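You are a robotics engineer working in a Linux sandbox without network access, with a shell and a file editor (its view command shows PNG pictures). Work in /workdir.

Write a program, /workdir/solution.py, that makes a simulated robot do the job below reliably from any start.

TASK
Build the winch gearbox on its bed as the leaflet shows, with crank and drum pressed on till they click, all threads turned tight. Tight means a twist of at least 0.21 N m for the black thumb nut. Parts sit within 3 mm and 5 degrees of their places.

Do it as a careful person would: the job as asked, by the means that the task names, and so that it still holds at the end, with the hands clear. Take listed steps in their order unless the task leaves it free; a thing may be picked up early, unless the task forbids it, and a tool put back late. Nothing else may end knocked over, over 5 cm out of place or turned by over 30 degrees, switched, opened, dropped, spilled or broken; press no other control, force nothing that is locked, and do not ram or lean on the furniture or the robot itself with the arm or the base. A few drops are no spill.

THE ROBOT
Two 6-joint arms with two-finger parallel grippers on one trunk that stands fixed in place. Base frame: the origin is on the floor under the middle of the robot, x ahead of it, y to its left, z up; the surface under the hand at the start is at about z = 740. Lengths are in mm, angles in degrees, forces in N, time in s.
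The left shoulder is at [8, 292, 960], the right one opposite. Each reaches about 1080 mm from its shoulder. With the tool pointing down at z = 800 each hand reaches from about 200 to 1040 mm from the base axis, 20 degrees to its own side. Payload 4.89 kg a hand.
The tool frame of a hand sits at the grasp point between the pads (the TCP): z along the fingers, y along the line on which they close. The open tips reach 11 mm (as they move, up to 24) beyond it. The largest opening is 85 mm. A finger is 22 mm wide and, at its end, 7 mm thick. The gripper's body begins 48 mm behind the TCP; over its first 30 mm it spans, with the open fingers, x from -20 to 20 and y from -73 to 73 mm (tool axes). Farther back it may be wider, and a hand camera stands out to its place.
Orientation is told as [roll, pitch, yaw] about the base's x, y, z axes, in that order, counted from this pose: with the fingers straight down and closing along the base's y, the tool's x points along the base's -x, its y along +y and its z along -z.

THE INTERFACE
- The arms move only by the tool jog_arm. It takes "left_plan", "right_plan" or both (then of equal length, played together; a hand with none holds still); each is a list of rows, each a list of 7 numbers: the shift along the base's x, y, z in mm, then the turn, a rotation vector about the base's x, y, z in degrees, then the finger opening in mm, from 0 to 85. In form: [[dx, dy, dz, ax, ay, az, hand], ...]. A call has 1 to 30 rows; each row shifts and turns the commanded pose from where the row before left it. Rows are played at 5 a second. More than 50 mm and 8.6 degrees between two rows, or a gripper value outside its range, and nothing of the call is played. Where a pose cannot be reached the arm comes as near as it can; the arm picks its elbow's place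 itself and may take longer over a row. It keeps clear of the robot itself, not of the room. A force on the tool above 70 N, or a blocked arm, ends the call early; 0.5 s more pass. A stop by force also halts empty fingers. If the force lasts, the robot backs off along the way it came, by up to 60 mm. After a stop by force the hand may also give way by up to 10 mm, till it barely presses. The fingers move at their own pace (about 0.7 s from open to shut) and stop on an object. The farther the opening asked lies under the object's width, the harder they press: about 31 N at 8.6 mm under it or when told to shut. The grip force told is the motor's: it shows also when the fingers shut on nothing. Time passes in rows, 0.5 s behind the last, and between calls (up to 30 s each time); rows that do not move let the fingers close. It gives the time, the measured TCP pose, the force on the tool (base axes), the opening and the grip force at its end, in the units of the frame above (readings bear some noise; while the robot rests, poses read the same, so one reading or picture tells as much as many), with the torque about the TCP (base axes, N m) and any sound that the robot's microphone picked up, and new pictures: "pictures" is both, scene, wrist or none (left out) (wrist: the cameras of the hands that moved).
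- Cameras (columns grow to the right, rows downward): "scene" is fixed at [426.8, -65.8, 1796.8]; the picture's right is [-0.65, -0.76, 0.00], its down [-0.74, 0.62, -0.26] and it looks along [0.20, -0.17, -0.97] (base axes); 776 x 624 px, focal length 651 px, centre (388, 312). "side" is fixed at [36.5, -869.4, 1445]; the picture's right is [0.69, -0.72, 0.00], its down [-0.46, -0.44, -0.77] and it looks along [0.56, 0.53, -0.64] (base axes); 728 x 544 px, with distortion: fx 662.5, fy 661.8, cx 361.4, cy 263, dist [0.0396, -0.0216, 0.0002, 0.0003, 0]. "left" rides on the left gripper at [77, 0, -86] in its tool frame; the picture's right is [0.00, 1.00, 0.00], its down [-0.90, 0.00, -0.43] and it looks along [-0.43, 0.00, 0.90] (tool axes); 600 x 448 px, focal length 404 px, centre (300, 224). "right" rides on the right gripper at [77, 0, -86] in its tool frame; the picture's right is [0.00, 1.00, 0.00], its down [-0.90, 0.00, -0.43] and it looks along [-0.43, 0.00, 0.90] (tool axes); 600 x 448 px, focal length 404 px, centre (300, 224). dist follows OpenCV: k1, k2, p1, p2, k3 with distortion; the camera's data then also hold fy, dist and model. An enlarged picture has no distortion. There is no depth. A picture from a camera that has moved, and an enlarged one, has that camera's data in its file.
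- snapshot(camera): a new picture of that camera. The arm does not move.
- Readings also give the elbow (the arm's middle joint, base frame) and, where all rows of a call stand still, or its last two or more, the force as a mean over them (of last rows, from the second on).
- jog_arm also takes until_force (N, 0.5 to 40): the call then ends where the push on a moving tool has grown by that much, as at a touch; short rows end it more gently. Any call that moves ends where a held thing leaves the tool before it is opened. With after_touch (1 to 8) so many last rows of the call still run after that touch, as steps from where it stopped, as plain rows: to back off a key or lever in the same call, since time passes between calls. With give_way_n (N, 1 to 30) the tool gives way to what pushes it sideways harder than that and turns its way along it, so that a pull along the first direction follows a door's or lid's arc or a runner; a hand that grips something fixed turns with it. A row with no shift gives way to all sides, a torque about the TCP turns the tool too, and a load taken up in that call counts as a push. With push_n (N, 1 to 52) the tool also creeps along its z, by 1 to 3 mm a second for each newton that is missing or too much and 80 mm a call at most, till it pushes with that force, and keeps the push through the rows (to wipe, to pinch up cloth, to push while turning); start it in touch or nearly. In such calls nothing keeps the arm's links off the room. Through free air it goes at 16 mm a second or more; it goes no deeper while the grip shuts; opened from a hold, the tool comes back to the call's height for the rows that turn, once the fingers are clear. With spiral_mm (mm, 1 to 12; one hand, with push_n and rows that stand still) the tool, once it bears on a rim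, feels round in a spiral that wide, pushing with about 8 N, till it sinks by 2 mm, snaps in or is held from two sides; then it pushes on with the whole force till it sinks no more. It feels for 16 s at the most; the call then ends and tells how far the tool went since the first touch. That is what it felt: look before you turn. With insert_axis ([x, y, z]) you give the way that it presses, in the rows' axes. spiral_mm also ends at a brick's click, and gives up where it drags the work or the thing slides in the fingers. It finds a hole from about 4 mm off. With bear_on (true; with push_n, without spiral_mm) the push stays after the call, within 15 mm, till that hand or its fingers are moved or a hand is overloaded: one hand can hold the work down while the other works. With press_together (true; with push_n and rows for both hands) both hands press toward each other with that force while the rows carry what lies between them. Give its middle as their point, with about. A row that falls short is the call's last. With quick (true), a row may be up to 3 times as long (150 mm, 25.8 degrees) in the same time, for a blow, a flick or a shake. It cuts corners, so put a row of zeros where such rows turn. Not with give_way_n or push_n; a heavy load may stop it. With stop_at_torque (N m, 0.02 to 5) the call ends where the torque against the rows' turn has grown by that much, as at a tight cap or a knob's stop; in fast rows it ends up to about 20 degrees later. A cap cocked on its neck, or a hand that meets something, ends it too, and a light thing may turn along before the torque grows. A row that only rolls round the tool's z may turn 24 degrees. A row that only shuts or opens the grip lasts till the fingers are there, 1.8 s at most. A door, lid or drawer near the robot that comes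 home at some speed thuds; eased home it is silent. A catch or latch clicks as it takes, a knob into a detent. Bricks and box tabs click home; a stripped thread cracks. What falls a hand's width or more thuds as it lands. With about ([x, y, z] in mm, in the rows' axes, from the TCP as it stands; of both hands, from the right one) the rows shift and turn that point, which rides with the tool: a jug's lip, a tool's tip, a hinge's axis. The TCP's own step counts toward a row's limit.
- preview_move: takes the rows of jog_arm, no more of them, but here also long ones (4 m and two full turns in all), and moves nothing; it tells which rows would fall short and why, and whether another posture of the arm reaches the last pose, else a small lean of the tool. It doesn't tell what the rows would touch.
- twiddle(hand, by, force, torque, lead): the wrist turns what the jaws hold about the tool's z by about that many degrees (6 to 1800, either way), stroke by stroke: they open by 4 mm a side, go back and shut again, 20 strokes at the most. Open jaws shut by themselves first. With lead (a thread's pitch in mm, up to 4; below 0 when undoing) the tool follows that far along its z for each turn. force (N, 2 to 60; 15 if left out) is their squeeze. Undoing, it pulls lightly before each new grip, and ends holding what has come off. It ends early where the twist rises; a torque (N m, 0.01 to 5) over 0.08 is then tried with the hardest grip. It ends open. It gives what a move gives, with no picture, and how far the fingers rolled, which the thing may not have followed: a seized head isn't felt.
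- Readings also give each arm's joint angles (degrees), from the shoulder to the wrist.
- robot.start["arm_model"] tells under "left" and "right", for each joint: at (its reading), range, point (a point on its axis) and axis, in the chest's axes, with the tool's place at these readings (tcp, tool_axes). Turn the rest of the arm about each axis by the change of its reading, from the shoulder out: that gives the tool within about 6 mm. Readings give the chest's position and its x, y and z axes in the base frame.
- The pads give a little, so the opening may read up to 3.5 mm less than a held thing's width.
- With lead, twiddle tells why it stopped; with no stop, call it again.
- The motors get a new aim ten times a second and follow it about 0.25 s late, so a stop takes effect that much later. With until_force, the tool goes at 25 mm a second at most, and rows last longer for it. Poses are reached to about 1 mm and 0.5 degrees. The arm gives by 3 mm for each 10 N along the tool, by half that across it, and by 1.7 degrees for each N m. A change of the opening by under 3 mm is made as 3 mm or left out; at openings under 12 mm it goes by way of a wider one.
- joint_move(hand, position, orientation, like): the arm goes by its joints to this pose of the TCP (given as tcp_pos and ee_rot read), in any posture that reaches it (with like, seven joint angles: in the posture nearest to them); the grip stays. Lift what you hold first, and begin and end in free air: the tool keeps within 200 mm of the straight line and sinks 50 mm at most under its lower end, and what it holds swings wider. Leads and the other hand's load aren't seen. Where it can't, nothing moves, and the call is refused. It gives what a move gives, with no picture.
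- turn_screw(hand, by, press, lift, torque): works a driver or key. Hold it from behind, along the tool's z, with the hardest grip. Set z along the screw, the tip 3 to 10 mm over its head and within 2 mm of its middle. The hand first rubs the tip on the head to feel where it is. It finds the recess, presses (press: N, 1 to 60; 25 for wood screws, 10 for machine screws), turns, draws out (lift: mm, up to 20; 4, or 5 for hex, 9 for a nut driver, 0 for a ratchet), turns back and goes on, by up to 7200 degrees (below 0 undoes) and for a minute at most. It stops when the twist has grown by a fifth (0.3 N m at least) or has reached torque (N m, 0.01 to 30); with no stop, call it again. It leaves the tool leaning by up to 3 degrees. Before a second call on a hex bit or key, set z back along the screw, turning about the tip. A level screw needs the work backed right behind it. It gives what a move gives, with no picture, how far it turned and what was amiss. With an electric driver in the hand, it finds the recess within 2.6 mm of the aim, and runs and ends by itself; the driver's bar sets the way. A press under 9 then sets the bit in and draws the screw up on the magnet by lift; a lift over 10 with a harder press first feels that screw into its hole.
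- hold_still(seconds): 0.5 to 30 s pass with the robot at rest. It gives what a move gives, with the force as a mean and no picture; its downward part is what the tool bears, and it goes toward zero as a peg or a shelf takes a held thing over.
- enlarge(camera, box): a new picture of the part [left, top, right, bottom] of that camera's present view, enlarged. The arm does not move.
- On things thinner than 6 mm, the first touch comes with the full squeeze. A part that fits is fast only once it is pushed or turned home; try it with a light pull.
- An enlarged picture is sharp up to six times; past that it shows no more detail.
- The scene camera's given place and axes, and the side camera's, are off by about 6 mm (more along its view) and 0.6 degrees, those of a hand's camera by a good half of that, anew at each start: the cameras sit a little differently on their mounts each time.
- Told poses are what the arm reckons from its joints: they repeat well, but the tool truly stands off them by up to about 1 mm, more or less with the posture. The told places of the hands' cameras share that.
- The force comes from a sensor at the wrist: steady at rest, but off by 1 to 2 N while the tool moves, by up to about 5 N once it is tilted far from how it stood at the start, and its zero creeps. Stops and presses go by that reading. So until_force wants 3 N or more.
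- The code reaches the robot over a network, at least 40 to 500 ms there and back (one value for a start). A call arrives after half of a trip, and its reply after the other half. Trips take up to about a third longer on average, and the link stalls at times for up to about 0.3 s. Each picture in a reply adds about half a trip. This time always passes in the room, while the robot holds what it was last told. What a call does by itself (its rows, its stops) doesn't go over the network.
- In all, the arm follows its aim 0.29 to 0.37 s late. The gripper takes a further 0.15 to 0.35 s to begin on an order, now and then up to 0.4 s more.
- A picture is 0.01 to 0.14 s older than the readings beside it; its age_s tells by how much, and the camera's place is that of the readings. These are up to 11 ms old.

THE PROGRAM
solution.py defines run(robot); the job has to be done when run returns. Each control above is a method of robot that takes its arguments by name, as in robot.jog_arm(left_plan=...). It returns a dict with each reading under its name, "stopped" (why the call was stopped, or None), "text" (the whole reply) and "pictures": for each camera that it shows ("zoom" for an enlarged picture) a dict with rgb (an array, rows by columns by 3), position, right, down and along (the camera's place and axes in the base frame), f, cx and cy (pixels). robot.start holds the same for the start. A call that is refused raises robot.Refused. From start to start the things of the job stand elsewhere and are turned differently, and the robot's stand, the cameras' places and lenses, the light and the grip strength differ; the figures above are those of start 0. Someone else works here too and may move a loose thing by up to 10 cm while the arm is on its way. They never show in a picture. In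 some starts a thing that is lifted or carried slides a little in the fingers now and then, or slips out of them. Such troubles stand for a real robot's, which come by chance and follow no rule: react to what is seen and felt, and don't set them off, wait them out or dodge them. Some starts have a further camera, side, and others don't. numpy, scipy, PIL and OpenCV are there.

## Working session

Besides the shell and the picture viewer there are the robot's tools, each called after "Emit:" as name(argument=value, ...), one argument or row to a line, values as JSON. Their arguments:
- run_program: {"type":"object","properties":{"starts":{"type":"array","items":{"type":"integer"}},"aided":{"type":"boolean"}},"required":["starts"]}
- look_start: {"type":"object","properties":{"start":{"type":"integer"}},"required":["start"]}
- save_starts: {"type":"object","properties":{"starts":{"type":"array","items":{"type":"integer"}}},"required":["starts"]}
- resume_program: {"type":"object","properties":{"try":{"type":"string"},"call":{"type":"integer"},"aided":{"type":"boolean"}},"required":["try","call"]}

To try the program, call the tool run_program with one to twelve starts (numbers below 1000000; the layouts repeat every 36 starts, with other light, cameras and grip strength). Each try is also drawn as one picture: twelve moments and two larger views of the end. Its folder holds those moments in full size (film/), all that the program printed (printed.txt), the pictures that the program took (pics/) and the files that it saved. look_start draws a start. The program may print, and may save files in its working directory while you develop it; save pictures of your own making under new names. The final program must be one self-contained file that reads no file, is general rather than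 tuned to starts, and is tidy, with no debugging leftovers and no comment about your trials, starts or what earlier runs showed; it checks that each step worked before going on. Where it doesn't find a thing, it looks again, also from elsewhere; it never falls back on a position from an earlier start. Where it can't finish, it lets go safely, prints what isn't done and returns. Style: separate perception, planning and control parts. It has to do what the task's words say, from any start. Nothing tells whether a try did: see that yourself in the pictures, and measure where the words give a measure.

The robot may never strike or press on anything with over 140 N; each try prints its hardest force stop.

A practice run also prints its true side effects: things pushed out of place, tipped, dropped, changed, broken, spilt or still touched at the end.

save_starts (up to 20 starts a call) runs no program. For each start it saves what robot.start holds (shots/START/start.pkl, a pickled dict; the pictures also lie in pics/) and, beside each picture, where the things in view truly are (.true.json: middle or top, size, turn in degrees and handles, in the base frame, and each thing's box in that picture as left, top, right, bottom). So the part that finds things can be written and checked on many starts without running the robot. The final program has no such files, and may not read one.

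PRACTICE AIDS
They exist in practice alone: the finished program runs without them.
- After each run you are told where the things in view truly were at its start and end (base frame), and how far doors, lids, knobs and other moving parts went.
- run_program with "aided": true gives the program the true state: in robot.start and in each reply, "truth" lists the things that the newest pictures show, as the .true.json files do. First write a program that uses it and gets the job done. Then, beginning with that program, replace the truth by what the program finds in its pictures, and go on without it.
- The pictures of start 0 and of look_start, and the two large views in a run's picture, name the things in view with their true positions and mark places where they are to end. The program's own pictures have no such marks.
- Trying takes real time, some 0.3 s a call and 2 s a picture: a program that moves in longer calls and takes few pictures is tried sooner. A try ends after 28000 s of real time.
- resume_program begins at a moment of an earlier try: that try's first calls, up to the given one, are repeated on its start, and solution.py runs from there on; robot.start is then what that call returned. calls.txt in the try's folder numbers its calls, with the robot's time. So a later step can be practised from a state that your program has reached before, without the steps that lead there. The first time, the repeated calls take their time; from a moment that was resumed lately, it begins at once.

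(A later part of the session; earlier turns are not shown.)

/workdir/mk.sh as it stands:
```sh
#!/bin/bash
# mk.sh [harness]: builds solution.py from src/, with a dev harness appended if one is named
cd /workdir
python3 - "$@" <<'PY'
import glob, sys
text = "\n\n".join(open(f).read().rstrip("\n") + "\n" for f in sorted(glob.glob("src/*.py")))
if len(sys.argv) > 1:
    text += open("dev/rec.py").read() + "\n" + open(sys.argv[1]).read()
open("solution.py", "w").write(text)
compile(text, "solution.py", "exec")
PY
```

```bash
cd /workdir; cat src/40_arm.py src/45_scout.py
```

```text
# ======================================================================================
# Control: the arms
# ======================================================================================

ROW_SHIFT, ROW_TURN, MOST_ROWS = 45.0, 7.5, 30
FEELING_STEP, FEELING_FORCE = 3.0, 8.0


def rows_through(stances):
    poses = [tool_pose(stance) for stance in stances]
    return [[*(b.at - a.at), *Rotation.from_matrix(b.axes @ a.axes.T).as_rotvec(degrees=True)]
            for a, b in zip(poses, poses[1:])]


def rows_along(way, pace):
    """Rows for the way through these stances, slowing down at its ends and at sharp corners."""
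    corners = [way[0]]
    for stance in way[1:]:
        if np.abs(stance - corners[-1]).max() > 0.2:
            corners.append(stance)
    steps = np.diff(corners, axis=0) / np.repeat([ROW_SHIFT, ROW_TURN], 3) / pace
    lengths = np.linalg.norm(steps, axis=1)
    marks = np.append(0, np.cumsum(lengths))
    bends = np.linalg.norm(np.diff(steps / lengths[:, None], axis=0), axis=1)
    halts, stops = [0, *marks[1:-1][bends > 0.72], marks[-1]], [0]
    for a, b in zip(halts, halts[1:]):
        count = int(np.ceil(b - a)) + 2
        shares = np.minimum(np.minimum(np.arange(1, count + 1), np.arange(count, 0, -1)), 3)
        stops += list(a + (b - a) * np.cumsum(shares) / shares.sum())
    return rows_through(np.column_stack([np.interp(stops, marks, values) for values in np.transpose(corners)]))


class Arm:
    """One arm with its gripper and its camera."""

    def __init__(self, robot, hand):
        self.robot, self.hand, self.reading = robot, hand, robot.start
        self.opening, self.heard = FULL_OPENING, ""
        self.lens = robot.start["pictures"][hand]
        self.camera = self.pose.inverse() @ camera_pose(self.lens)
        self.mount, self.gains = Pose(np.zeros(3)), white_balance(self.lens["rgb"], np.ones(3))

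    @property
    def stance(self):
        return unwound(self.hand, np.append(self.reading[f"{self.hand}_tcp_pos"], self.reading[f"{self.hand}_ee_rot"]))

    @property
    def pose(self):
        return tool_pose(self.stance)

    @property
    def width(self):
        return self.reading[f"{self.hand}_width"]

    def call(self, control, **given):
        """Runs a control, and gives the reason why it stopped early, if it did."""
        try:
            self.reading = getattr(self.robot, control)(**given)
        except self.robot.Refused as refusal:
            raise Trouble(f"{control} was refused: {refusal}")
        self.heard += f" {self.reading.get('heard') or ''}"
        return self.reading["stopped"]

    def jog(self, rows, **options):
        plan = [[*map(float, row), float(self.opening)] for row in rows]
        return self.call("jog_arm", **{f"{self.hand}_plan": plan}, **options)

    def follow(self, way, pace=1.0):
        """Moves through free air along these stances, and makes up for what is missing at the end."""
        for rest in (way, way[-1:]):
            rows = rows_along([self.stance, *rest], pace)
            for part in np.array_split(rows, len(rows) // (MOST_ROWS - 1) + 1):
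                stopped = self.jog([*part, np.zeros(6)])
                if stopped:
                    raise Trouble(stopped)
            if np.linalg.norm((self.stance - way[-1])[:3]) < 2.5:
                return
        raise Trouble(f"the {self.hand} hand did not get where it was sent")

    def feel(self, goal):
        """Moves slowly towards the goal till it touches something. Gives the way that is left."""
        start, goal = self.stance, unwound(self.hand, goal)
        count = int(np.clip(np.linalg.norm((goal - start)[:3]) / FEELING_STEP, 1, MOST_ROWS))
        self.jog(rows_through(np.linspace(start, goal, count + 1)), until_force=FEELING_FORCE)
        return np.linalg.norm((self.stance - goal)[:3])

    def press(self, force, turns, **options):
        """Pushes straight down with that force for as many rows as there are turns about the upright."""
        self.jog([[0, 0, 0, 0, 0, turn] for turn in turns], push_n=force, insert_axis=[0, 0, -1], **options)

    def grip(self, opening):
        self.opening = min(opening, FULL_OPENING)
        self.jog([np.zeros(6)])

    def back_off(self, by=BACK_OFF):
        self.follow([backed_off(self.stance, by)], pace=0.5)

    def look(self, point=None, size=0.0):
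        """A new view: the whole picture, or the part that shows so many mm round the point."""
        whole = np.array(self.lens["rgb"].shape[1::-1])
        corner, extent = np.zeros(2), whole
        if point is not None:
            camera = self.pose @ self.camera @ self.mount
            extent = whole * np.clip(size * self.lens["f"] / np.linalg.norm(point - camera.at) / whole[1], 0.25, 1)
            corner = np.clip(project(self.lens, camera, point) - extent / 2, 0, whole - extent)
        window = [int(round(value)) for value in (*corner, *(corner + extent))]
        picture = self.robot.enlarge(camera=self.hand, box=window)["pictures"]["zoom"]
        if point is None:
            self.gains = white_balance(picture["rgb"], self.gains)
        fingers = [self.pose(body) for body in finger_bodies(self.width, 0.5)]
        return View(picture, self.mount, white_balance(picture["rgb"], self.gains), fingers)


@dataclass
class Bench:
    """What is known about the things on the bench."""
    bed: Pose = field(default_factory=lambda: Pose.level(UP * BENCH_TOP))
    fixed: list = field(default_factory=list)
    loose: list = field(default_factory=list)
    fitted: list = field(default_factory=list)
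    missing: list = field(default_factory=list)     # each with the pose in which it was last known
    spots: np.ndarray = None

    @property
    def table(self):
        return self.bed.at[2]

    def things(self, but=None):
        return [thing for thing in self.fixed + self.loose + self.fitted if thing is not but]

    def relief(self, but=None):
        return Relief(self.table, self.things(but))

    def racked(self, thing):
        """Whether it is an axle that stands in the rack."""
        return thing.kind is AXLE and thing.upright and abs(thing.pose.at[2] - self.table - RACK_FLOOR) < 2

    def file(self, thing, under=None):
        """Moves the thing to that list, or takes it out of all."""
        for things in (self.fixed, self.loose, self.fitted, self.missing):
            things[:] = [other for other in things if other is not thing] + [thing] * (things is under)


class Hands:
    """Moves either arm about the bench while the other one waits out of the way."""

    def __init__(self, robot, bench):
        self.arms, self.bench = {hand: Arm(robot, hand) for hand in ("left", "right")}, bench

    def travel(self, arm, stance, load=None):
        """`load` is the held thing, with its pose in the tool frame."""
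        points = [finger_points(round(arm.width))]
        points.append(load.pose(part_points(load.kind)) if load else finger_points(round(arm.opening)))
        area = self.bench.bed.at + CARRY_AREA if load else None
        arm.follow(self.bench.relief().route(arm.hand, arm.stance, stance, np.vstack(points), area), 0.55 if load else 1.0)

    def park(self, but=None):
        for hand, arm in self.arms.items():
            if hand != but and np.abs(arm.stance - PARKED[hand]).max() > 10:
                self.travel(arm, PARKED[hand])

    def send(self, hand, stance, opening):
        self.park(but=hand)
        arm = self.arms[hand]
        arm.opening = min(opening, FULL_OPENING)
        self.travel(arm, stance)
        return arm
# ======================================================================================
# Control: looking round
# ======================================================================================

SURVEY_DISTANCE = 430.0
SURVEY = [("left", x, 540) for x in (260, 20, -220)] + [("right", -220, 170), ("right", -220, -270), ("right", 20, -270),
                                                        ("right", 260, -270), ("right", 260, 170), ("right", 20, 170)]
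SURVEY_SHIFTS = [(0, 0, 0), (-90, 110, 0), (40, -400, 0)]
# Distance, yaw and slant of the views of the bed from which each hand camera is calibrated.
CALIBRATION = {"right": [(280, 0, 12), (190, -90, 12), (200, -150, 12), (190, 0, 30), (180, 0, 0), (190, 90, 12), (200, 150, 12)],
               "left": [(330, -45, 40), (200, -45, 40), (220, -100, 30), (220, 10, 30)]}
SEATED = 2.5    # how far off its seat a part may seem to sit


def view_size(kind):
    """How many mm a close view of such a part should show."""
    return 45 + 2 * max(abs(x) + radius for x, _, radius in kind.rings)


class Scout:
    """Carries the hand cameras about, and keeps what is known of the bench up to date."""

    def __init__(self, hands, bench):
        self.hands, self.bench = hands, bench

    def view(self, target, distance, yaw=0.0, slant=0.0, size=None, hands=("right", "left")):
        """A list with one view of the target; empty if no hand gets to see it."""
        relief = self.bench.relief()
        options = [(*relief.viewpoint(hand, target, distance, yaw, slant), hand) for hand in hands]
        stance, cost, hand = min(options, key=lambda option: option[1] + 40 * (option[2] == "left"))
        if stance is None:
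            return []
        try:
            arm = self.hands.send(hand, stance, FULL_OPENING)
        except Trouble:
            return []
        return [arm.look(target, size) if size else arm.look()]

    def survey(self, shift):
        """Views of the whole workplace, by hand."""
        views = {"left": [], "right": []}
        for hand, x, y in SURVEY:
            views[hand] += self.view(self.bench.bed.at + [x, y, 0] + shift, SURVEY_DISTANCE, hands=[hand])
        return views

    def explore(self):
        """Finds the bed, what stands round it, and the parts; calibrates the hand cameras on the way."""
        bench = self.bench
        bench.fixed = [Thing(Kind("unseen", "", [box([200, -1100, 0], [1500, 1100, 275])]), bench.bed)]
        self.hands.park()
        bench.bed = self.look_for_bed()
        surveys = self.survey(SURVEY_SHIFTS[0])
        views = surveys["left"] + surveys["right"]
        self.note_fixtures(views)
        for hand in ("right", "left"):
            mount = self.calibrate_hand(hand)
            for view in surveys[hand]:
                view.remount(mount)
        self.note_fixtures(views)
        bench.spots = find_bare_spots(self.chart(views), bench.table)
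        self.note_parts(views)
        for shift in SURVEY_SHIFTS[1:]:
            if any(self.lacking(kind) for kind in KIT):
                self.note_parts(sum(self.survey(shift).values(), []))

    def look_for_bed(self):
        views = []
        for x, y in itertools.product((650, 850, 450), (-300, 50, -600)):
            views += self.view(np.array([x, y, BENCH_TOP]), SURVEY_DISTANCE, slant=10, hands=["right"])
            bed = find_bed(views, BENCH_TOP) if views else None
            if bed:
                return bed
        raise Defeat("the bed is not found")

    def calibrate_hand(self, hand):
        arm, views = self.hands.arms[hand], []
        for farther in (0, 40):
            for distance, yaw, slant in CALIBRATION[hand]:
                views += self.view(self.bench.bed([0, 0, BUSH_TOP]), distance + farther, yaw, slant, 150, [hand])
            try:
                arm.mount, self.bench.bed = calibrate(views, self.bench.bed, hand == "left")
                return arm.mount
            except Trouble as trouble:
                print(f"{hand} camera: {trouble}")
        if hand == "right":
            raise Defeat("the right hand camera cannot be calibrated")
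        return arm.mount

    def chart(self, views):
        return Chart(views, self.bench.bed.at + [-340, -600, 0], self.bench.bed.at + [440, 560, 0])

    def unexplained(self, views, but=None):
        """The views with only the bench top left in them, and what is not yet known on it."""
        known = [thing for thing in self.bench.things() if thing.kind is not but]
        return [view.less(known, 2.0, self.bench.bed.at + box(*BENCH_AREA)) for view in views]

    def known(self, kind):
        return [thing for thing in self.bench.loose if thing.kind is kind]

    def lacking(self, kind):
        return KIT[kind] - sum(thing.kind is kind for thing in self.bench.loose + self.bench.fitted)

    def note_fixtures(self, views):
        bed = self.bench.bed
        self.bench.fixed = [Thing(kind, bed) for kind in BED] + find_leaflets(views, bed) + find_clutter(views, bed)

    def note_parts(self, views):
        """Looks for the parts that are still lacking, as they were laid out."""
        bench = self.bench
        if self.lacking(BRIDGE):
            pose = find_bridge(self.chart(self.unexplained(views)), bench.table + REST.height)
            if pose:
                self.note(Thing(BRIDGE, pose))
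        for kinds in ([SHORT_SPACER, LONG_SPACER, PINION, DOUBLE_GEAR, DRUM_GEAR, CRANK, DRUM], [NUT]):
            wanted = {kind: self.lacking(kind) for kind in kinds if self.lacking(kind)}
            bench.loose += find_parts(self.unexplained(views), wanted, bench.table)
        if self.lacking(AXLE):
            self.note_rack(views)

    def note(self, thing):
        self.bench.file(thing, self.bench.loose)
        if thing.kind is BRIDGE and thing.upright and abs(thing.pose.at[2] - self.bench.table - REST.height) < 1:
            self.bench.fixed.append(Thing(REST, thing.pose.shifted(-UP * REST.height)))

    def note_rack(self, views):
        """Finds the rack, and looks into each of its slots."""
        bench = self.bench
        before = [thing for thing in bench.things() if thing.kind is RACK or bench.racked(thing)]
        pose = find_rack(self.chart(views), bench.table, self.lacking(AXLE) + sum(map(bench.racked, before)))
        axles = []
        for x in RACK_SLOTS if pose else ():
            axle = Thing(AXLE, pose @ Pose.level([x, 0, RACK_FLOOR]))
            for view in self.view(axle.pose(UP * AXLE.height), 190, 0, 10, view_size(AXLE) + 30):
                axles += [Thing(AXLE, seen) for seen in [sight(view, axle, [])] if seen]
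        if axles:
            for thing in before:
                bench.file(thing)
            bench.fixed.append(Thing(RACK, pose))
            bench.loose += axles

    def find(self, kind):
        """The loose parts of this kind, after a search if one went missing or none is known."""
        bench, examined = self.bench, []
        lost = [thing for thing in bench.missing if thing.kind is kind]
        near = np.append(lost[0].middle[:2], bench.table) if lost else bench.bed.at
        for shift in [None] * bool(lost) + SURVEY_SHIFTS:
            if self.lacking(kind) and (lost or not self.known(kind)):
                views = sum(self.survey(shift).values() if shift else (self.view(near, 340, yaw, 8) for yaw in (0, 120)), [])
                if views and kind is AXLE and (not lost or bench.racked(lost[0])):
                    self.note_rack(views)
                for place in likely_places(self.unexplained(views, but=PLATE), kind, bench.table, near, examined)[:4]:
                    if self.lacking(kind):
                        examined.append(place)
                        self.examine(kind, place)
        for thing in lost:
            bench.file(thing)
        if not self.known(kind):
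            raise Defeat(f"no {kind.name} is found")
        return self.known(kind)

    def examine(self, kind, place):
        """Looks at the place from all sides, and notes the part if it is there. In falling it may
        have struck the small parts round it."""
        bench, length = self.bench, np.ptp(np.vstack(kind.bodies), axis=0).max()
        views = sum((self.view(place, 170 + 0.7 * length, yaw, 28, 90 + length) for yaw in (150, 60, -30, -120)), [])
        for other in bench.loose:
            near = np.linalg.norm((other.middle - place)[:2]) < 60
            if near and other.kind.colour != kind.colour and other.kind not in (AXLE, BRIDGE):
                other.pose = find_again(views, other, bench.things(but=other), bench.relief(but=other).levels)
        relief = bench.relief()
        thing = find_pose(views, kind, place, bench.things(), relief.levels)
        if thing and relief.drop(thing) < REST.height + 3:
            self.note(thing)

    def height_on_pin(self, thing, rises):
        """By how much the thing sits over the pose in which it is believed to be; None if it is gone.
        The right hand has just backed off from it."""
        kind, arm, top = thing.kind, self.hands.arms["right"], thing.pose(UP * thing.kind.height)
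        views, yaw = [arm.look(top, view_size(kind))], arm.stance[YAW]
        for turns in ([-110], [110, 180]):
            for turn in turns:
                views += self.view(top, 170 + 100 * (kind is BRIDGE), yaw + turn * np.sign(yaw + 0.1), 25, view_size(kind), ["right"])
            rise = sight_on_pin(views, kind, thing.pose, rises)
            if rise is not None and abs(rise) <= SEATED:
                break
        return rise
```

```bash
cd /workdir; cat src/50_job.py; cat dev/h_main.py dev/h_drop.py dev/rec.py
```

```text
# ======================================================================================
# Control: the job
# ======================================================================================

ATTEMPTS = 12
HOVER = 14.0                           # over the place where a carried part first touches
SLIDE = 6.5                            # how far a part may have slid out of the fingers unnoticed
WIGGLE = [3] * 4 + [-3] * 8 + [3] * 4  # degrees a row, to let gear teeth find their gaps
PRESSING_FORCES = (30, 38, 46)


@dataclass
class Load:
    """A part in the fingers."""
    arm: Arm
    thing: Thing
    hold: Pose      # in the tool frame
    width: float

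    def check(self):
        if self.arm.width < self.width - 5:
            raise Trouble("it slipped out of the fingers")


class Builder:
    """Takes the parts to their seats, one step of the leaflet after the other."""

    def __init__(self, robot):
        self.bench = Bench()
        self.hands = Hands(robot, self.bench)
        self.scout = Scout(self.hands, self.bench)
        self.to_do, self.load = list(STEPS), None

    def build(self):
        self.scout.explore()
        while self.to_do:
            self.fit(self.to_do[0])
            print(f"done: {self.to_do.pop(0).title}")

    def fit(self, seat):
        failed = []
        for _ in range(ATTEMPTS):
            transfer = None
            try:
                if not self.seated(seat):
                    thing, transfer = self.plan(seat, failed)
                    self.pick(thing, transfer)
                    self.place(transfer, seat)
                for thing in self.seated(seat):
                    self.check_seat(thing, seat)
                    if seat.home:
                        (self.screw if seat.kind is NUT else self.press_home)(thing, seat)
                    return
            except Trouble as trouble:
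                print(f"{seat.title}: {trouble}")
                failed += transfer.stances() if transfer else []
                self.let_go(seat)
        raise Defeat(f"gave up on the {seat.title}")

    def seated(self, seat):
        """A list with the part that was put on this seat, if there is one."""
        place = seat.pose(self.bench.bed, seat.rest).at
        return [thing for thing in self.bench.fitted
                if thing.kind is seat.kind and np.linalg.norm((thing.pose.at - place)[:2]) < 5]

    def plan(self, seat, failed):
        """A part for this seat, fallen ones first, and its way there or else to a handier place."""
        bench = self.bench
        thing = min(self.scout.find(seat.kind),
                    key=lambda thing: (thing.upright, np.linalg.norm(thing.middle - SHOULDERS["right"])))
        transfer = plan_transfer(bench.relief(but=thing), thing, seat.pose(bench.bed, seat.rest), bench.spots,
                                 self.hands.arms["right"].stance[YAW], failed)
        if not transfer:
            bench.file(thing, bench.missing)
            raise Trouble("there is no way to take it")
        return thing, transfer

    def pick(self, thing, transfer):
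        bench, grip = self.bench, transfer.grip
        thing.pose = transfer.source
        arm = self.hands.send(transfer.hand, backed_off(stance_of(thing.pose @ grip.tool), BACK_OFF), transfer.opening)
        bench.file(thing, bench.missing)
        if thing.upright:
            pose = sight(arm.look(thing.middle, view_size(thing.kind) + thing.kind.height / 2), thing, bench.things())
            if not pose:
                raise Trouble("it is no longer where it was seen")
            thing.pose = pose
        grasp = unwound(arm.hand, stance_of(thing.pose @ grip.tool))
        arm.follow([backed_off(grasp, 40)], pace=0.5)
        if arm.feel(grasp) > 3:
            arm.back_off()
            raise Trouble("the fingers met something on the way down")
        arm.grip(0)
        if abs(arm.width - grip.width) > 4:
            arm.grip(transfer.opening)
            arm.back_off()
            raise Trouble("the fingers did not close on it")
        bench.file(thing)
        self.load, arm.heard = Load(arm, thing, settled_hold(arm.pose.inverse() @ thing.pose, grip.tool), grip.width), ""

    def place(self, transfer, seat):
        """A part that is set down lying or leaning has to be looked for again."""
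        if not transfer.seats:
            self.lower(transfer.goal, 0)
            self.release(transfer.goal, self.bench.loose if self.load.thing.upright else self.bench.missing)
        elif self.lower(transfer.goal, seat.entry - seat.rest) < SLIDE:
            self.release(transfer.goal, self.bench.fitted)
        else:
            raise Trouble("it does not go on to its seat")

    def check_seat(self, thing, seat):
        rise = self.scout.height_on_pin(thing, np.arange(-10 if seat.home else -3, 24))
        if rise is None:
            self.bench.file(thing, self.bench.missing)
            raise Trouble("it is not on its seat")
        thing.pose = thing.pose.shifted(UP * rise * (abs(rise) > SEATED))
        if rise > SEATED:
            self.bench.file(thing, self.bench.loose)
            raise Trouble(f"it sits {rise} mm too high")

    def lower(self, goal, way):
        """Carries the load over the goal and lowers it by feel; for the last `way` mm it slides
        on a pin or in a hole. Gives by how much it stays short."""
        load, arm, kind = self.load, self.load.arm, self.load.thing.kind
        home = unwound(arm.hand, stance_of(goal @ load.hold.inverse()))
        self.hands.travel(arm, raised(home, way + HOVER), Thing(kind, load.hold))
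        place, short = home[:2], np.inf
        for attempt in range(5):
            load.check()
            arm.feel(np.array([*place, home[2] - 5, *home[3:]]))
            before, short = short, arm.stance[2] - home[2]
            if short < 2 or way < 2 or before - 0.5 < short < SLIDE:
                break
            if attempt and short > way - 5:
                arm.press(10, [0] * 5, spiral_mm=5)
            else:
                pin = (goal.at - arm.pose.at) * [1, 1, 0]
                arm.press(10, WIGGLE if kind.toothed else [0] * 8, about=pin.tolist())
            place = arm.stance[:2]
        load.check()
        return short

    def release(self, pose, under):
        load, self.load = self.load, None
        load.thing.pose = pose
        self.bench.file(load.thing, under)
        load.arm.grip(load.width + RELEASE_GAP)
        load.arm.back_off()

    def let_go(self, seat):
        """Puts a held part back where it came from. One that has slipped out counts as missing,
        unless it may have fallen on to its seat."""
        load, bench = self.load, self.bench
        if not load:
            return
        try:
            load.check()
            short = self.lower(load.thing.pose, -bench.relief().drop(load.thing))
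            self.release(load.thing.pose, bench.loose if short < SLIDE else bench.missing)
        except Trouble:
            if self.load:
                self.load, pose = None, load.arm.pose @ load.hold
                fall = seat.pose(bench.bed, seat.rest).at - pose.at
                over_seat = np.linalg.norm(fall[:2]) < 45
                load.thing.pose = pose.shifted(fall * over_seat)
                bench.file(load.thing, bench.fitted if over_seat else bench.missing)
                load.arm.grip(load.width + RELEASE_GAP)

    def screw(self, nut, seat):
        """Turns the nut down its stud till the twist rises to NUT_TORQUE."""
        tips, opening = NUT.girths[0].tips, NUT.girths[0].width + RELEASE_GAP
        grasp = self.stance_over(nut, tips, opening, but=nut)
        arm = self.hands.send("right", raised(grasp, 25), opening)
        arm.feel(grasp)
        stopped = None
        for _ in range(6):
            stopped = stopped or arm.call("twiddle", hand="right", by=1800, lead=THREAD_PITCH, torque=NUT_TORQUE)
        arm.grip(opening)
        arm.back_off()
        nut.pose = seat.pose(self.bench.bed, seat.home)
        rise = self.scout.height_on_pin(nut, np.arange(-3, 14))
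        if rise is None:
            self.bench.file(nut, self.bench.missing)
            raise Trouble("it came off its stud")
        if rise > SEATED or "torque asked" not in (stopped or ""):
            nut.pose = nut.pose.shifted(UP * max(rise, 0))
            raise Trouble(f"it is not tight yet ({stopped})")

    def press_home(self, thing, seat):
        """Presses on the part with shut finger tips till it clicks."""
        touch = self.stance_over(thing, thing.kind.height + 1, 0)
        arm = self.hands.send("right", raised(touch, 20), 0)
        arm.feel(raised(touch, -6))
        for force in PRESSING_FORCES:
            if "snap" not in arm.heard:
                arm.press(force, [0] * 10)
        arm.back_off()
        if "snap" not in arm.heard:
            raise Trouble("no click was heard")

    def stance_over(self, thing, tips, opening, but=None):
        """The upright stance of the right hand with its tips that high over the thing's foot,
        turned so that it has room."""
        relief, now = self.bench.relief(but), self.hands.arms["right"].stance[YAW]
        at = thing.pose.at + UP * (tips + tip_depth(opening))
        stances = grid(at[:1], at[1:2], at[2:], [0], [0], now + np.arange(-180, 180, 15))
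        spare, _, yaws = arm_posture("right", stances)
        cramped = sum(relief.gap(stances, finger_points(opening), margin) < 0 for margin in (TIGHT, EASY))
        return unwound("right", stances[np.argmin(1000 * (spare < 0) + 200 * cramped + np.abs(yaws - now))])


def run(robot):
    builder = Builder(robot)
    try:
        builder.build()
    except (Trouble, Defeat) as trouble:
        print(f"{trouble}. Not done: {', '.join(seat.title for seat in builder.to_do)}")
    try:
        builder.hands.park()
    except Trouble as trouble:
        print(f"the hands are not parked: {trouble}")
# ---------------------------------------------------------------- dev harness: the real program, recorded
import traceback as _tb, time as _time
_print, _log = print, open('log.txt', 'w')
_state = {}
STOP_AFTER = None


def print(*a):
    r = _state['rec']
    _print(f"[{r._n} t={r.time:.0f}]", *a, file=_log, flush=True)
    if not str(a[0]).startswith('done:'):
        _print(f"[{r._n}]", *a)


def _snapshot(builder):
    b = builder.bench
    out = {name: [(t.kind.name, t.kind.colour, t.kind.bodies if t.kind.name in ('clutter', 'unseen') else None, t.pose.at.copy(), t.pose.axes.copy()) for t in getattr(b, name)]
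           for name in ('fixed', 'loose', 'fitted', 'missing')}
    out['bed'] = (b.bed.at.copy(), b.bed.axes.copy())
    out['arms'] = {h: (a.mount.at.copy(), a.mount.axes.copy(), np.array(a.gains), a.opening) for h, a in builder.hands.arms.items()}
    out['to_do'] = len(builder.to_do)
    held = builder.load
    out['held'] = held and (held.arm.hand, held.thing.kind.name, held.hold.at.copy(), held.hold.axes.copy())
    return out


class _Rec(Recorder):
    time = 0.0

    def _save(self, name, given, reply):
        self.time = reply.get('time_s', self.time)
        NOTE.clear()
        if 'builder' in _state:
            NOTE.update(_snapshot(_state['builder']))
        NOTE['stack'] = [f.name for f in _tb.extract_stack() if f.filename.endswith('solution.py')][2:-2]
        NOTE['cpu'] = _time.process_time()
        Recorder._save(self, name, given, reply)


_Builder = Builder


class Builder(_Builder):
    def __init__(self, robot):
        _Builder.__init__(self, robot)
        _state['builder'] = self
        if STOP_AFTER is not None:
            self.to_do = self.to_do[:STOP_AFTER]


_run = run


def run(robot):
    _state['rec'] = _Rec(robot)
    try:
        _run(_state['rec'])
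    except Exception:
        print(_tb.format_exc()[-900:])
    print(f"end, {len(_state['builder'].to_do)} to do, cpu {_time.process_time():.0f}, t {_state['rec'].time:.0f}")
# ---------------------------------------------------------------- dev harness: the real program, recorded
import traceback as _tb, time as _time
_print, _log = print, open('log.txt', 'w')
_state = {}
STOP_AFTER = None


def print(*a):
    r = _state['rec']
    _print(f"[{r._n} t={r.time:.0f}]", *a, file=_log, flush=True)
    if str(a[0]).startswith(('end', 'Trace')):
        _print(f"[{r._n}]", *a)


def _snapshot(builder):
    b = builder.bench
    out = {name: [(t.kind.name, t.kind.colour, t.kind.bodies if t.kind.name in ('clutter', 'unseen') else None, t.pose.at.copy(), t.pose.axes.copy()) for t in getattr(b, name)]
           for name in ('fixed', 'loose', 'fitted', 'missing')}
    out['bed'] = (b.bed.at.copy(), b.bed.axes.copy())
    out['arms'] = {h: (a.mount.at.copy(), a.mount.axes.copy(), np.array(a.gains), a.opening) for h, a in builder.hands.arms.items()}
    out['to_do'] = len(builder.to_do)
    held = builder.load
    out['held'] = held and (held.arm.hand, held.thing.kind.name, held.hold.at.copy(), held.hold.axes.copy())
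    return out


class _Rec(Recorder):
    time = 0.0

    def _save(self, name, given, reply):
        self.time = reply.get('time_s', self.time)
        NOTE.clear()
        if 'builder' in _state:
            NOTE.update(_snapshot(_state['builder']))
        NOTE['stack'] = [f.name for f in _tb.extract_stack() if f.filename.endswith('solution.py')][2:-2]
        NOTE['cpu'] = _time.process_time()
        Recorder._save(self, name, given, reply)


class _Dropper:
    """dev only: lets go of the part somewhere along its first carry, to practise the recovery"""
    def __init__(self, rec):
        self.rec, self.Refused, self.start, self.done = rec, rec.Refused, rec.start, set()
        self.rng = np.random.default_rng(int(abs(sum(rec.start['right_tcp_pos'])) * 1000) + SEED)
        self.first = self.rng.choice(FIRSTS)

    def __getattr__(self, name):
        return getattr(self.rec, name)

        b = _state['builder']; step = len(STEPS) - len(b.to_do)
        stack = [f.name for f in _tb.extract_stack()]
        if b.load and 'travel' in stack and step not in self.done and step >= self.first:
            key = [k for k in given if k.endswith('_plan')][0]; rows = [list(r) for r in given[key]]
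            end = b.load.arm.stance[:2] + np.sum(rows, 0)[:2]
            last = np.linalg.norm(end - b.to_do[0].pose(b.bed if hasattr(b, 'bed') else b.bench.bed, 0).at[:2]) < 45
            if len(rows) > 8 and (last or self.rng.random() < 0.3):
                self.done.add(step)
                if self.rng.random() < CHANCE:
                    k = int(self.rng.integers(3, len(rows) - 2))
                    rows = rows[:k + 3]
                    for r in rows[k:]:
                        r[6] = b.load.width + 12
                    self.rec.jog_arm(**{key: rows + [[0.0] * 6 + [rows[-1][6]]] * (len(rows) < 30)})
                    reply = dict(self.rec.jog_arm(**{key: [[0.0] * 7]}))
                    reply['stopped'] = 'injected drop'
                    return reply
        return self.rec.jog_arm(**given)


SEED, FIRSTS, CHANCE = 2, [0, 0, 2, 4, 6, 9], 0.8
_Builder = Builder


class Builder(_Builder):
    def __init__(self, robot):
        _Builder.__init__(self, robot)
        _state['builder'] = self
        if STOP_AFTER is not None:
            self.to_do = self.to_do[:STOP_AFTER]


_run = run


def run(robot):
    _state['rec'] = _Rec(robot)
    try:
        _run(_Dropper(_state['rec']))
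    except Exception:
        print(_tb.format_exc()[-900:])
    print(f"end, {len(_state['builder'].to_do)} to do, cpu {_time.process_time():.0f}, t {_state['rec'].time:.0f}")


# ---------------------------------------------------------------- dev-only recorder
import pickle as _pickle, os as _os


class Recorder:
    def __init__(self, robot):
        self._robot, self.Refused, self.start, self._n = robot, robot.Refused, robot.start, 0
        self._file = open('rec.pkl', 'wb')
        self._save('start', {}, robot.start)

    def _save(self, name, given, reply):
        r = dict(reply)
        r['pictures'] = {c: dict(p, rgb=cv2.imencode('.jpg', p['rgb'], [cv2.IMWRITE_JPEG_QUALITY, 96, cv2.IMWRITE_JPEG_SAMPLING_FACTOR, cv2.IMWRITE_JPEG_SAMPLING_FACTOR_444])[1]) for c, p in reply.get('pictures', {}).items()}
        _pickle.dump((self._n, name, given, r, dict(NOTE)), self._file)
        self._file.flush()

    def __getattr__(self, name):
        def call(**given):
            self._n += 1
            reply = getattr(self._robot, name)(**given)
            self._save(name, given, reply)
            return reply
        return call


NOTE = {}
```

```bash
cd /workdir; cp -r src src_019; ./mk.sh dev/h_main.py && wc -l solution.py; df -h /workdir | tail -1; du -sh runs; ls runs | tail -3
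```

```text
2023 solution.py
/dev/vda        252G  7.6G   74G  10% /
5.9G	runs
019_start63
019_start68
019_start70
```

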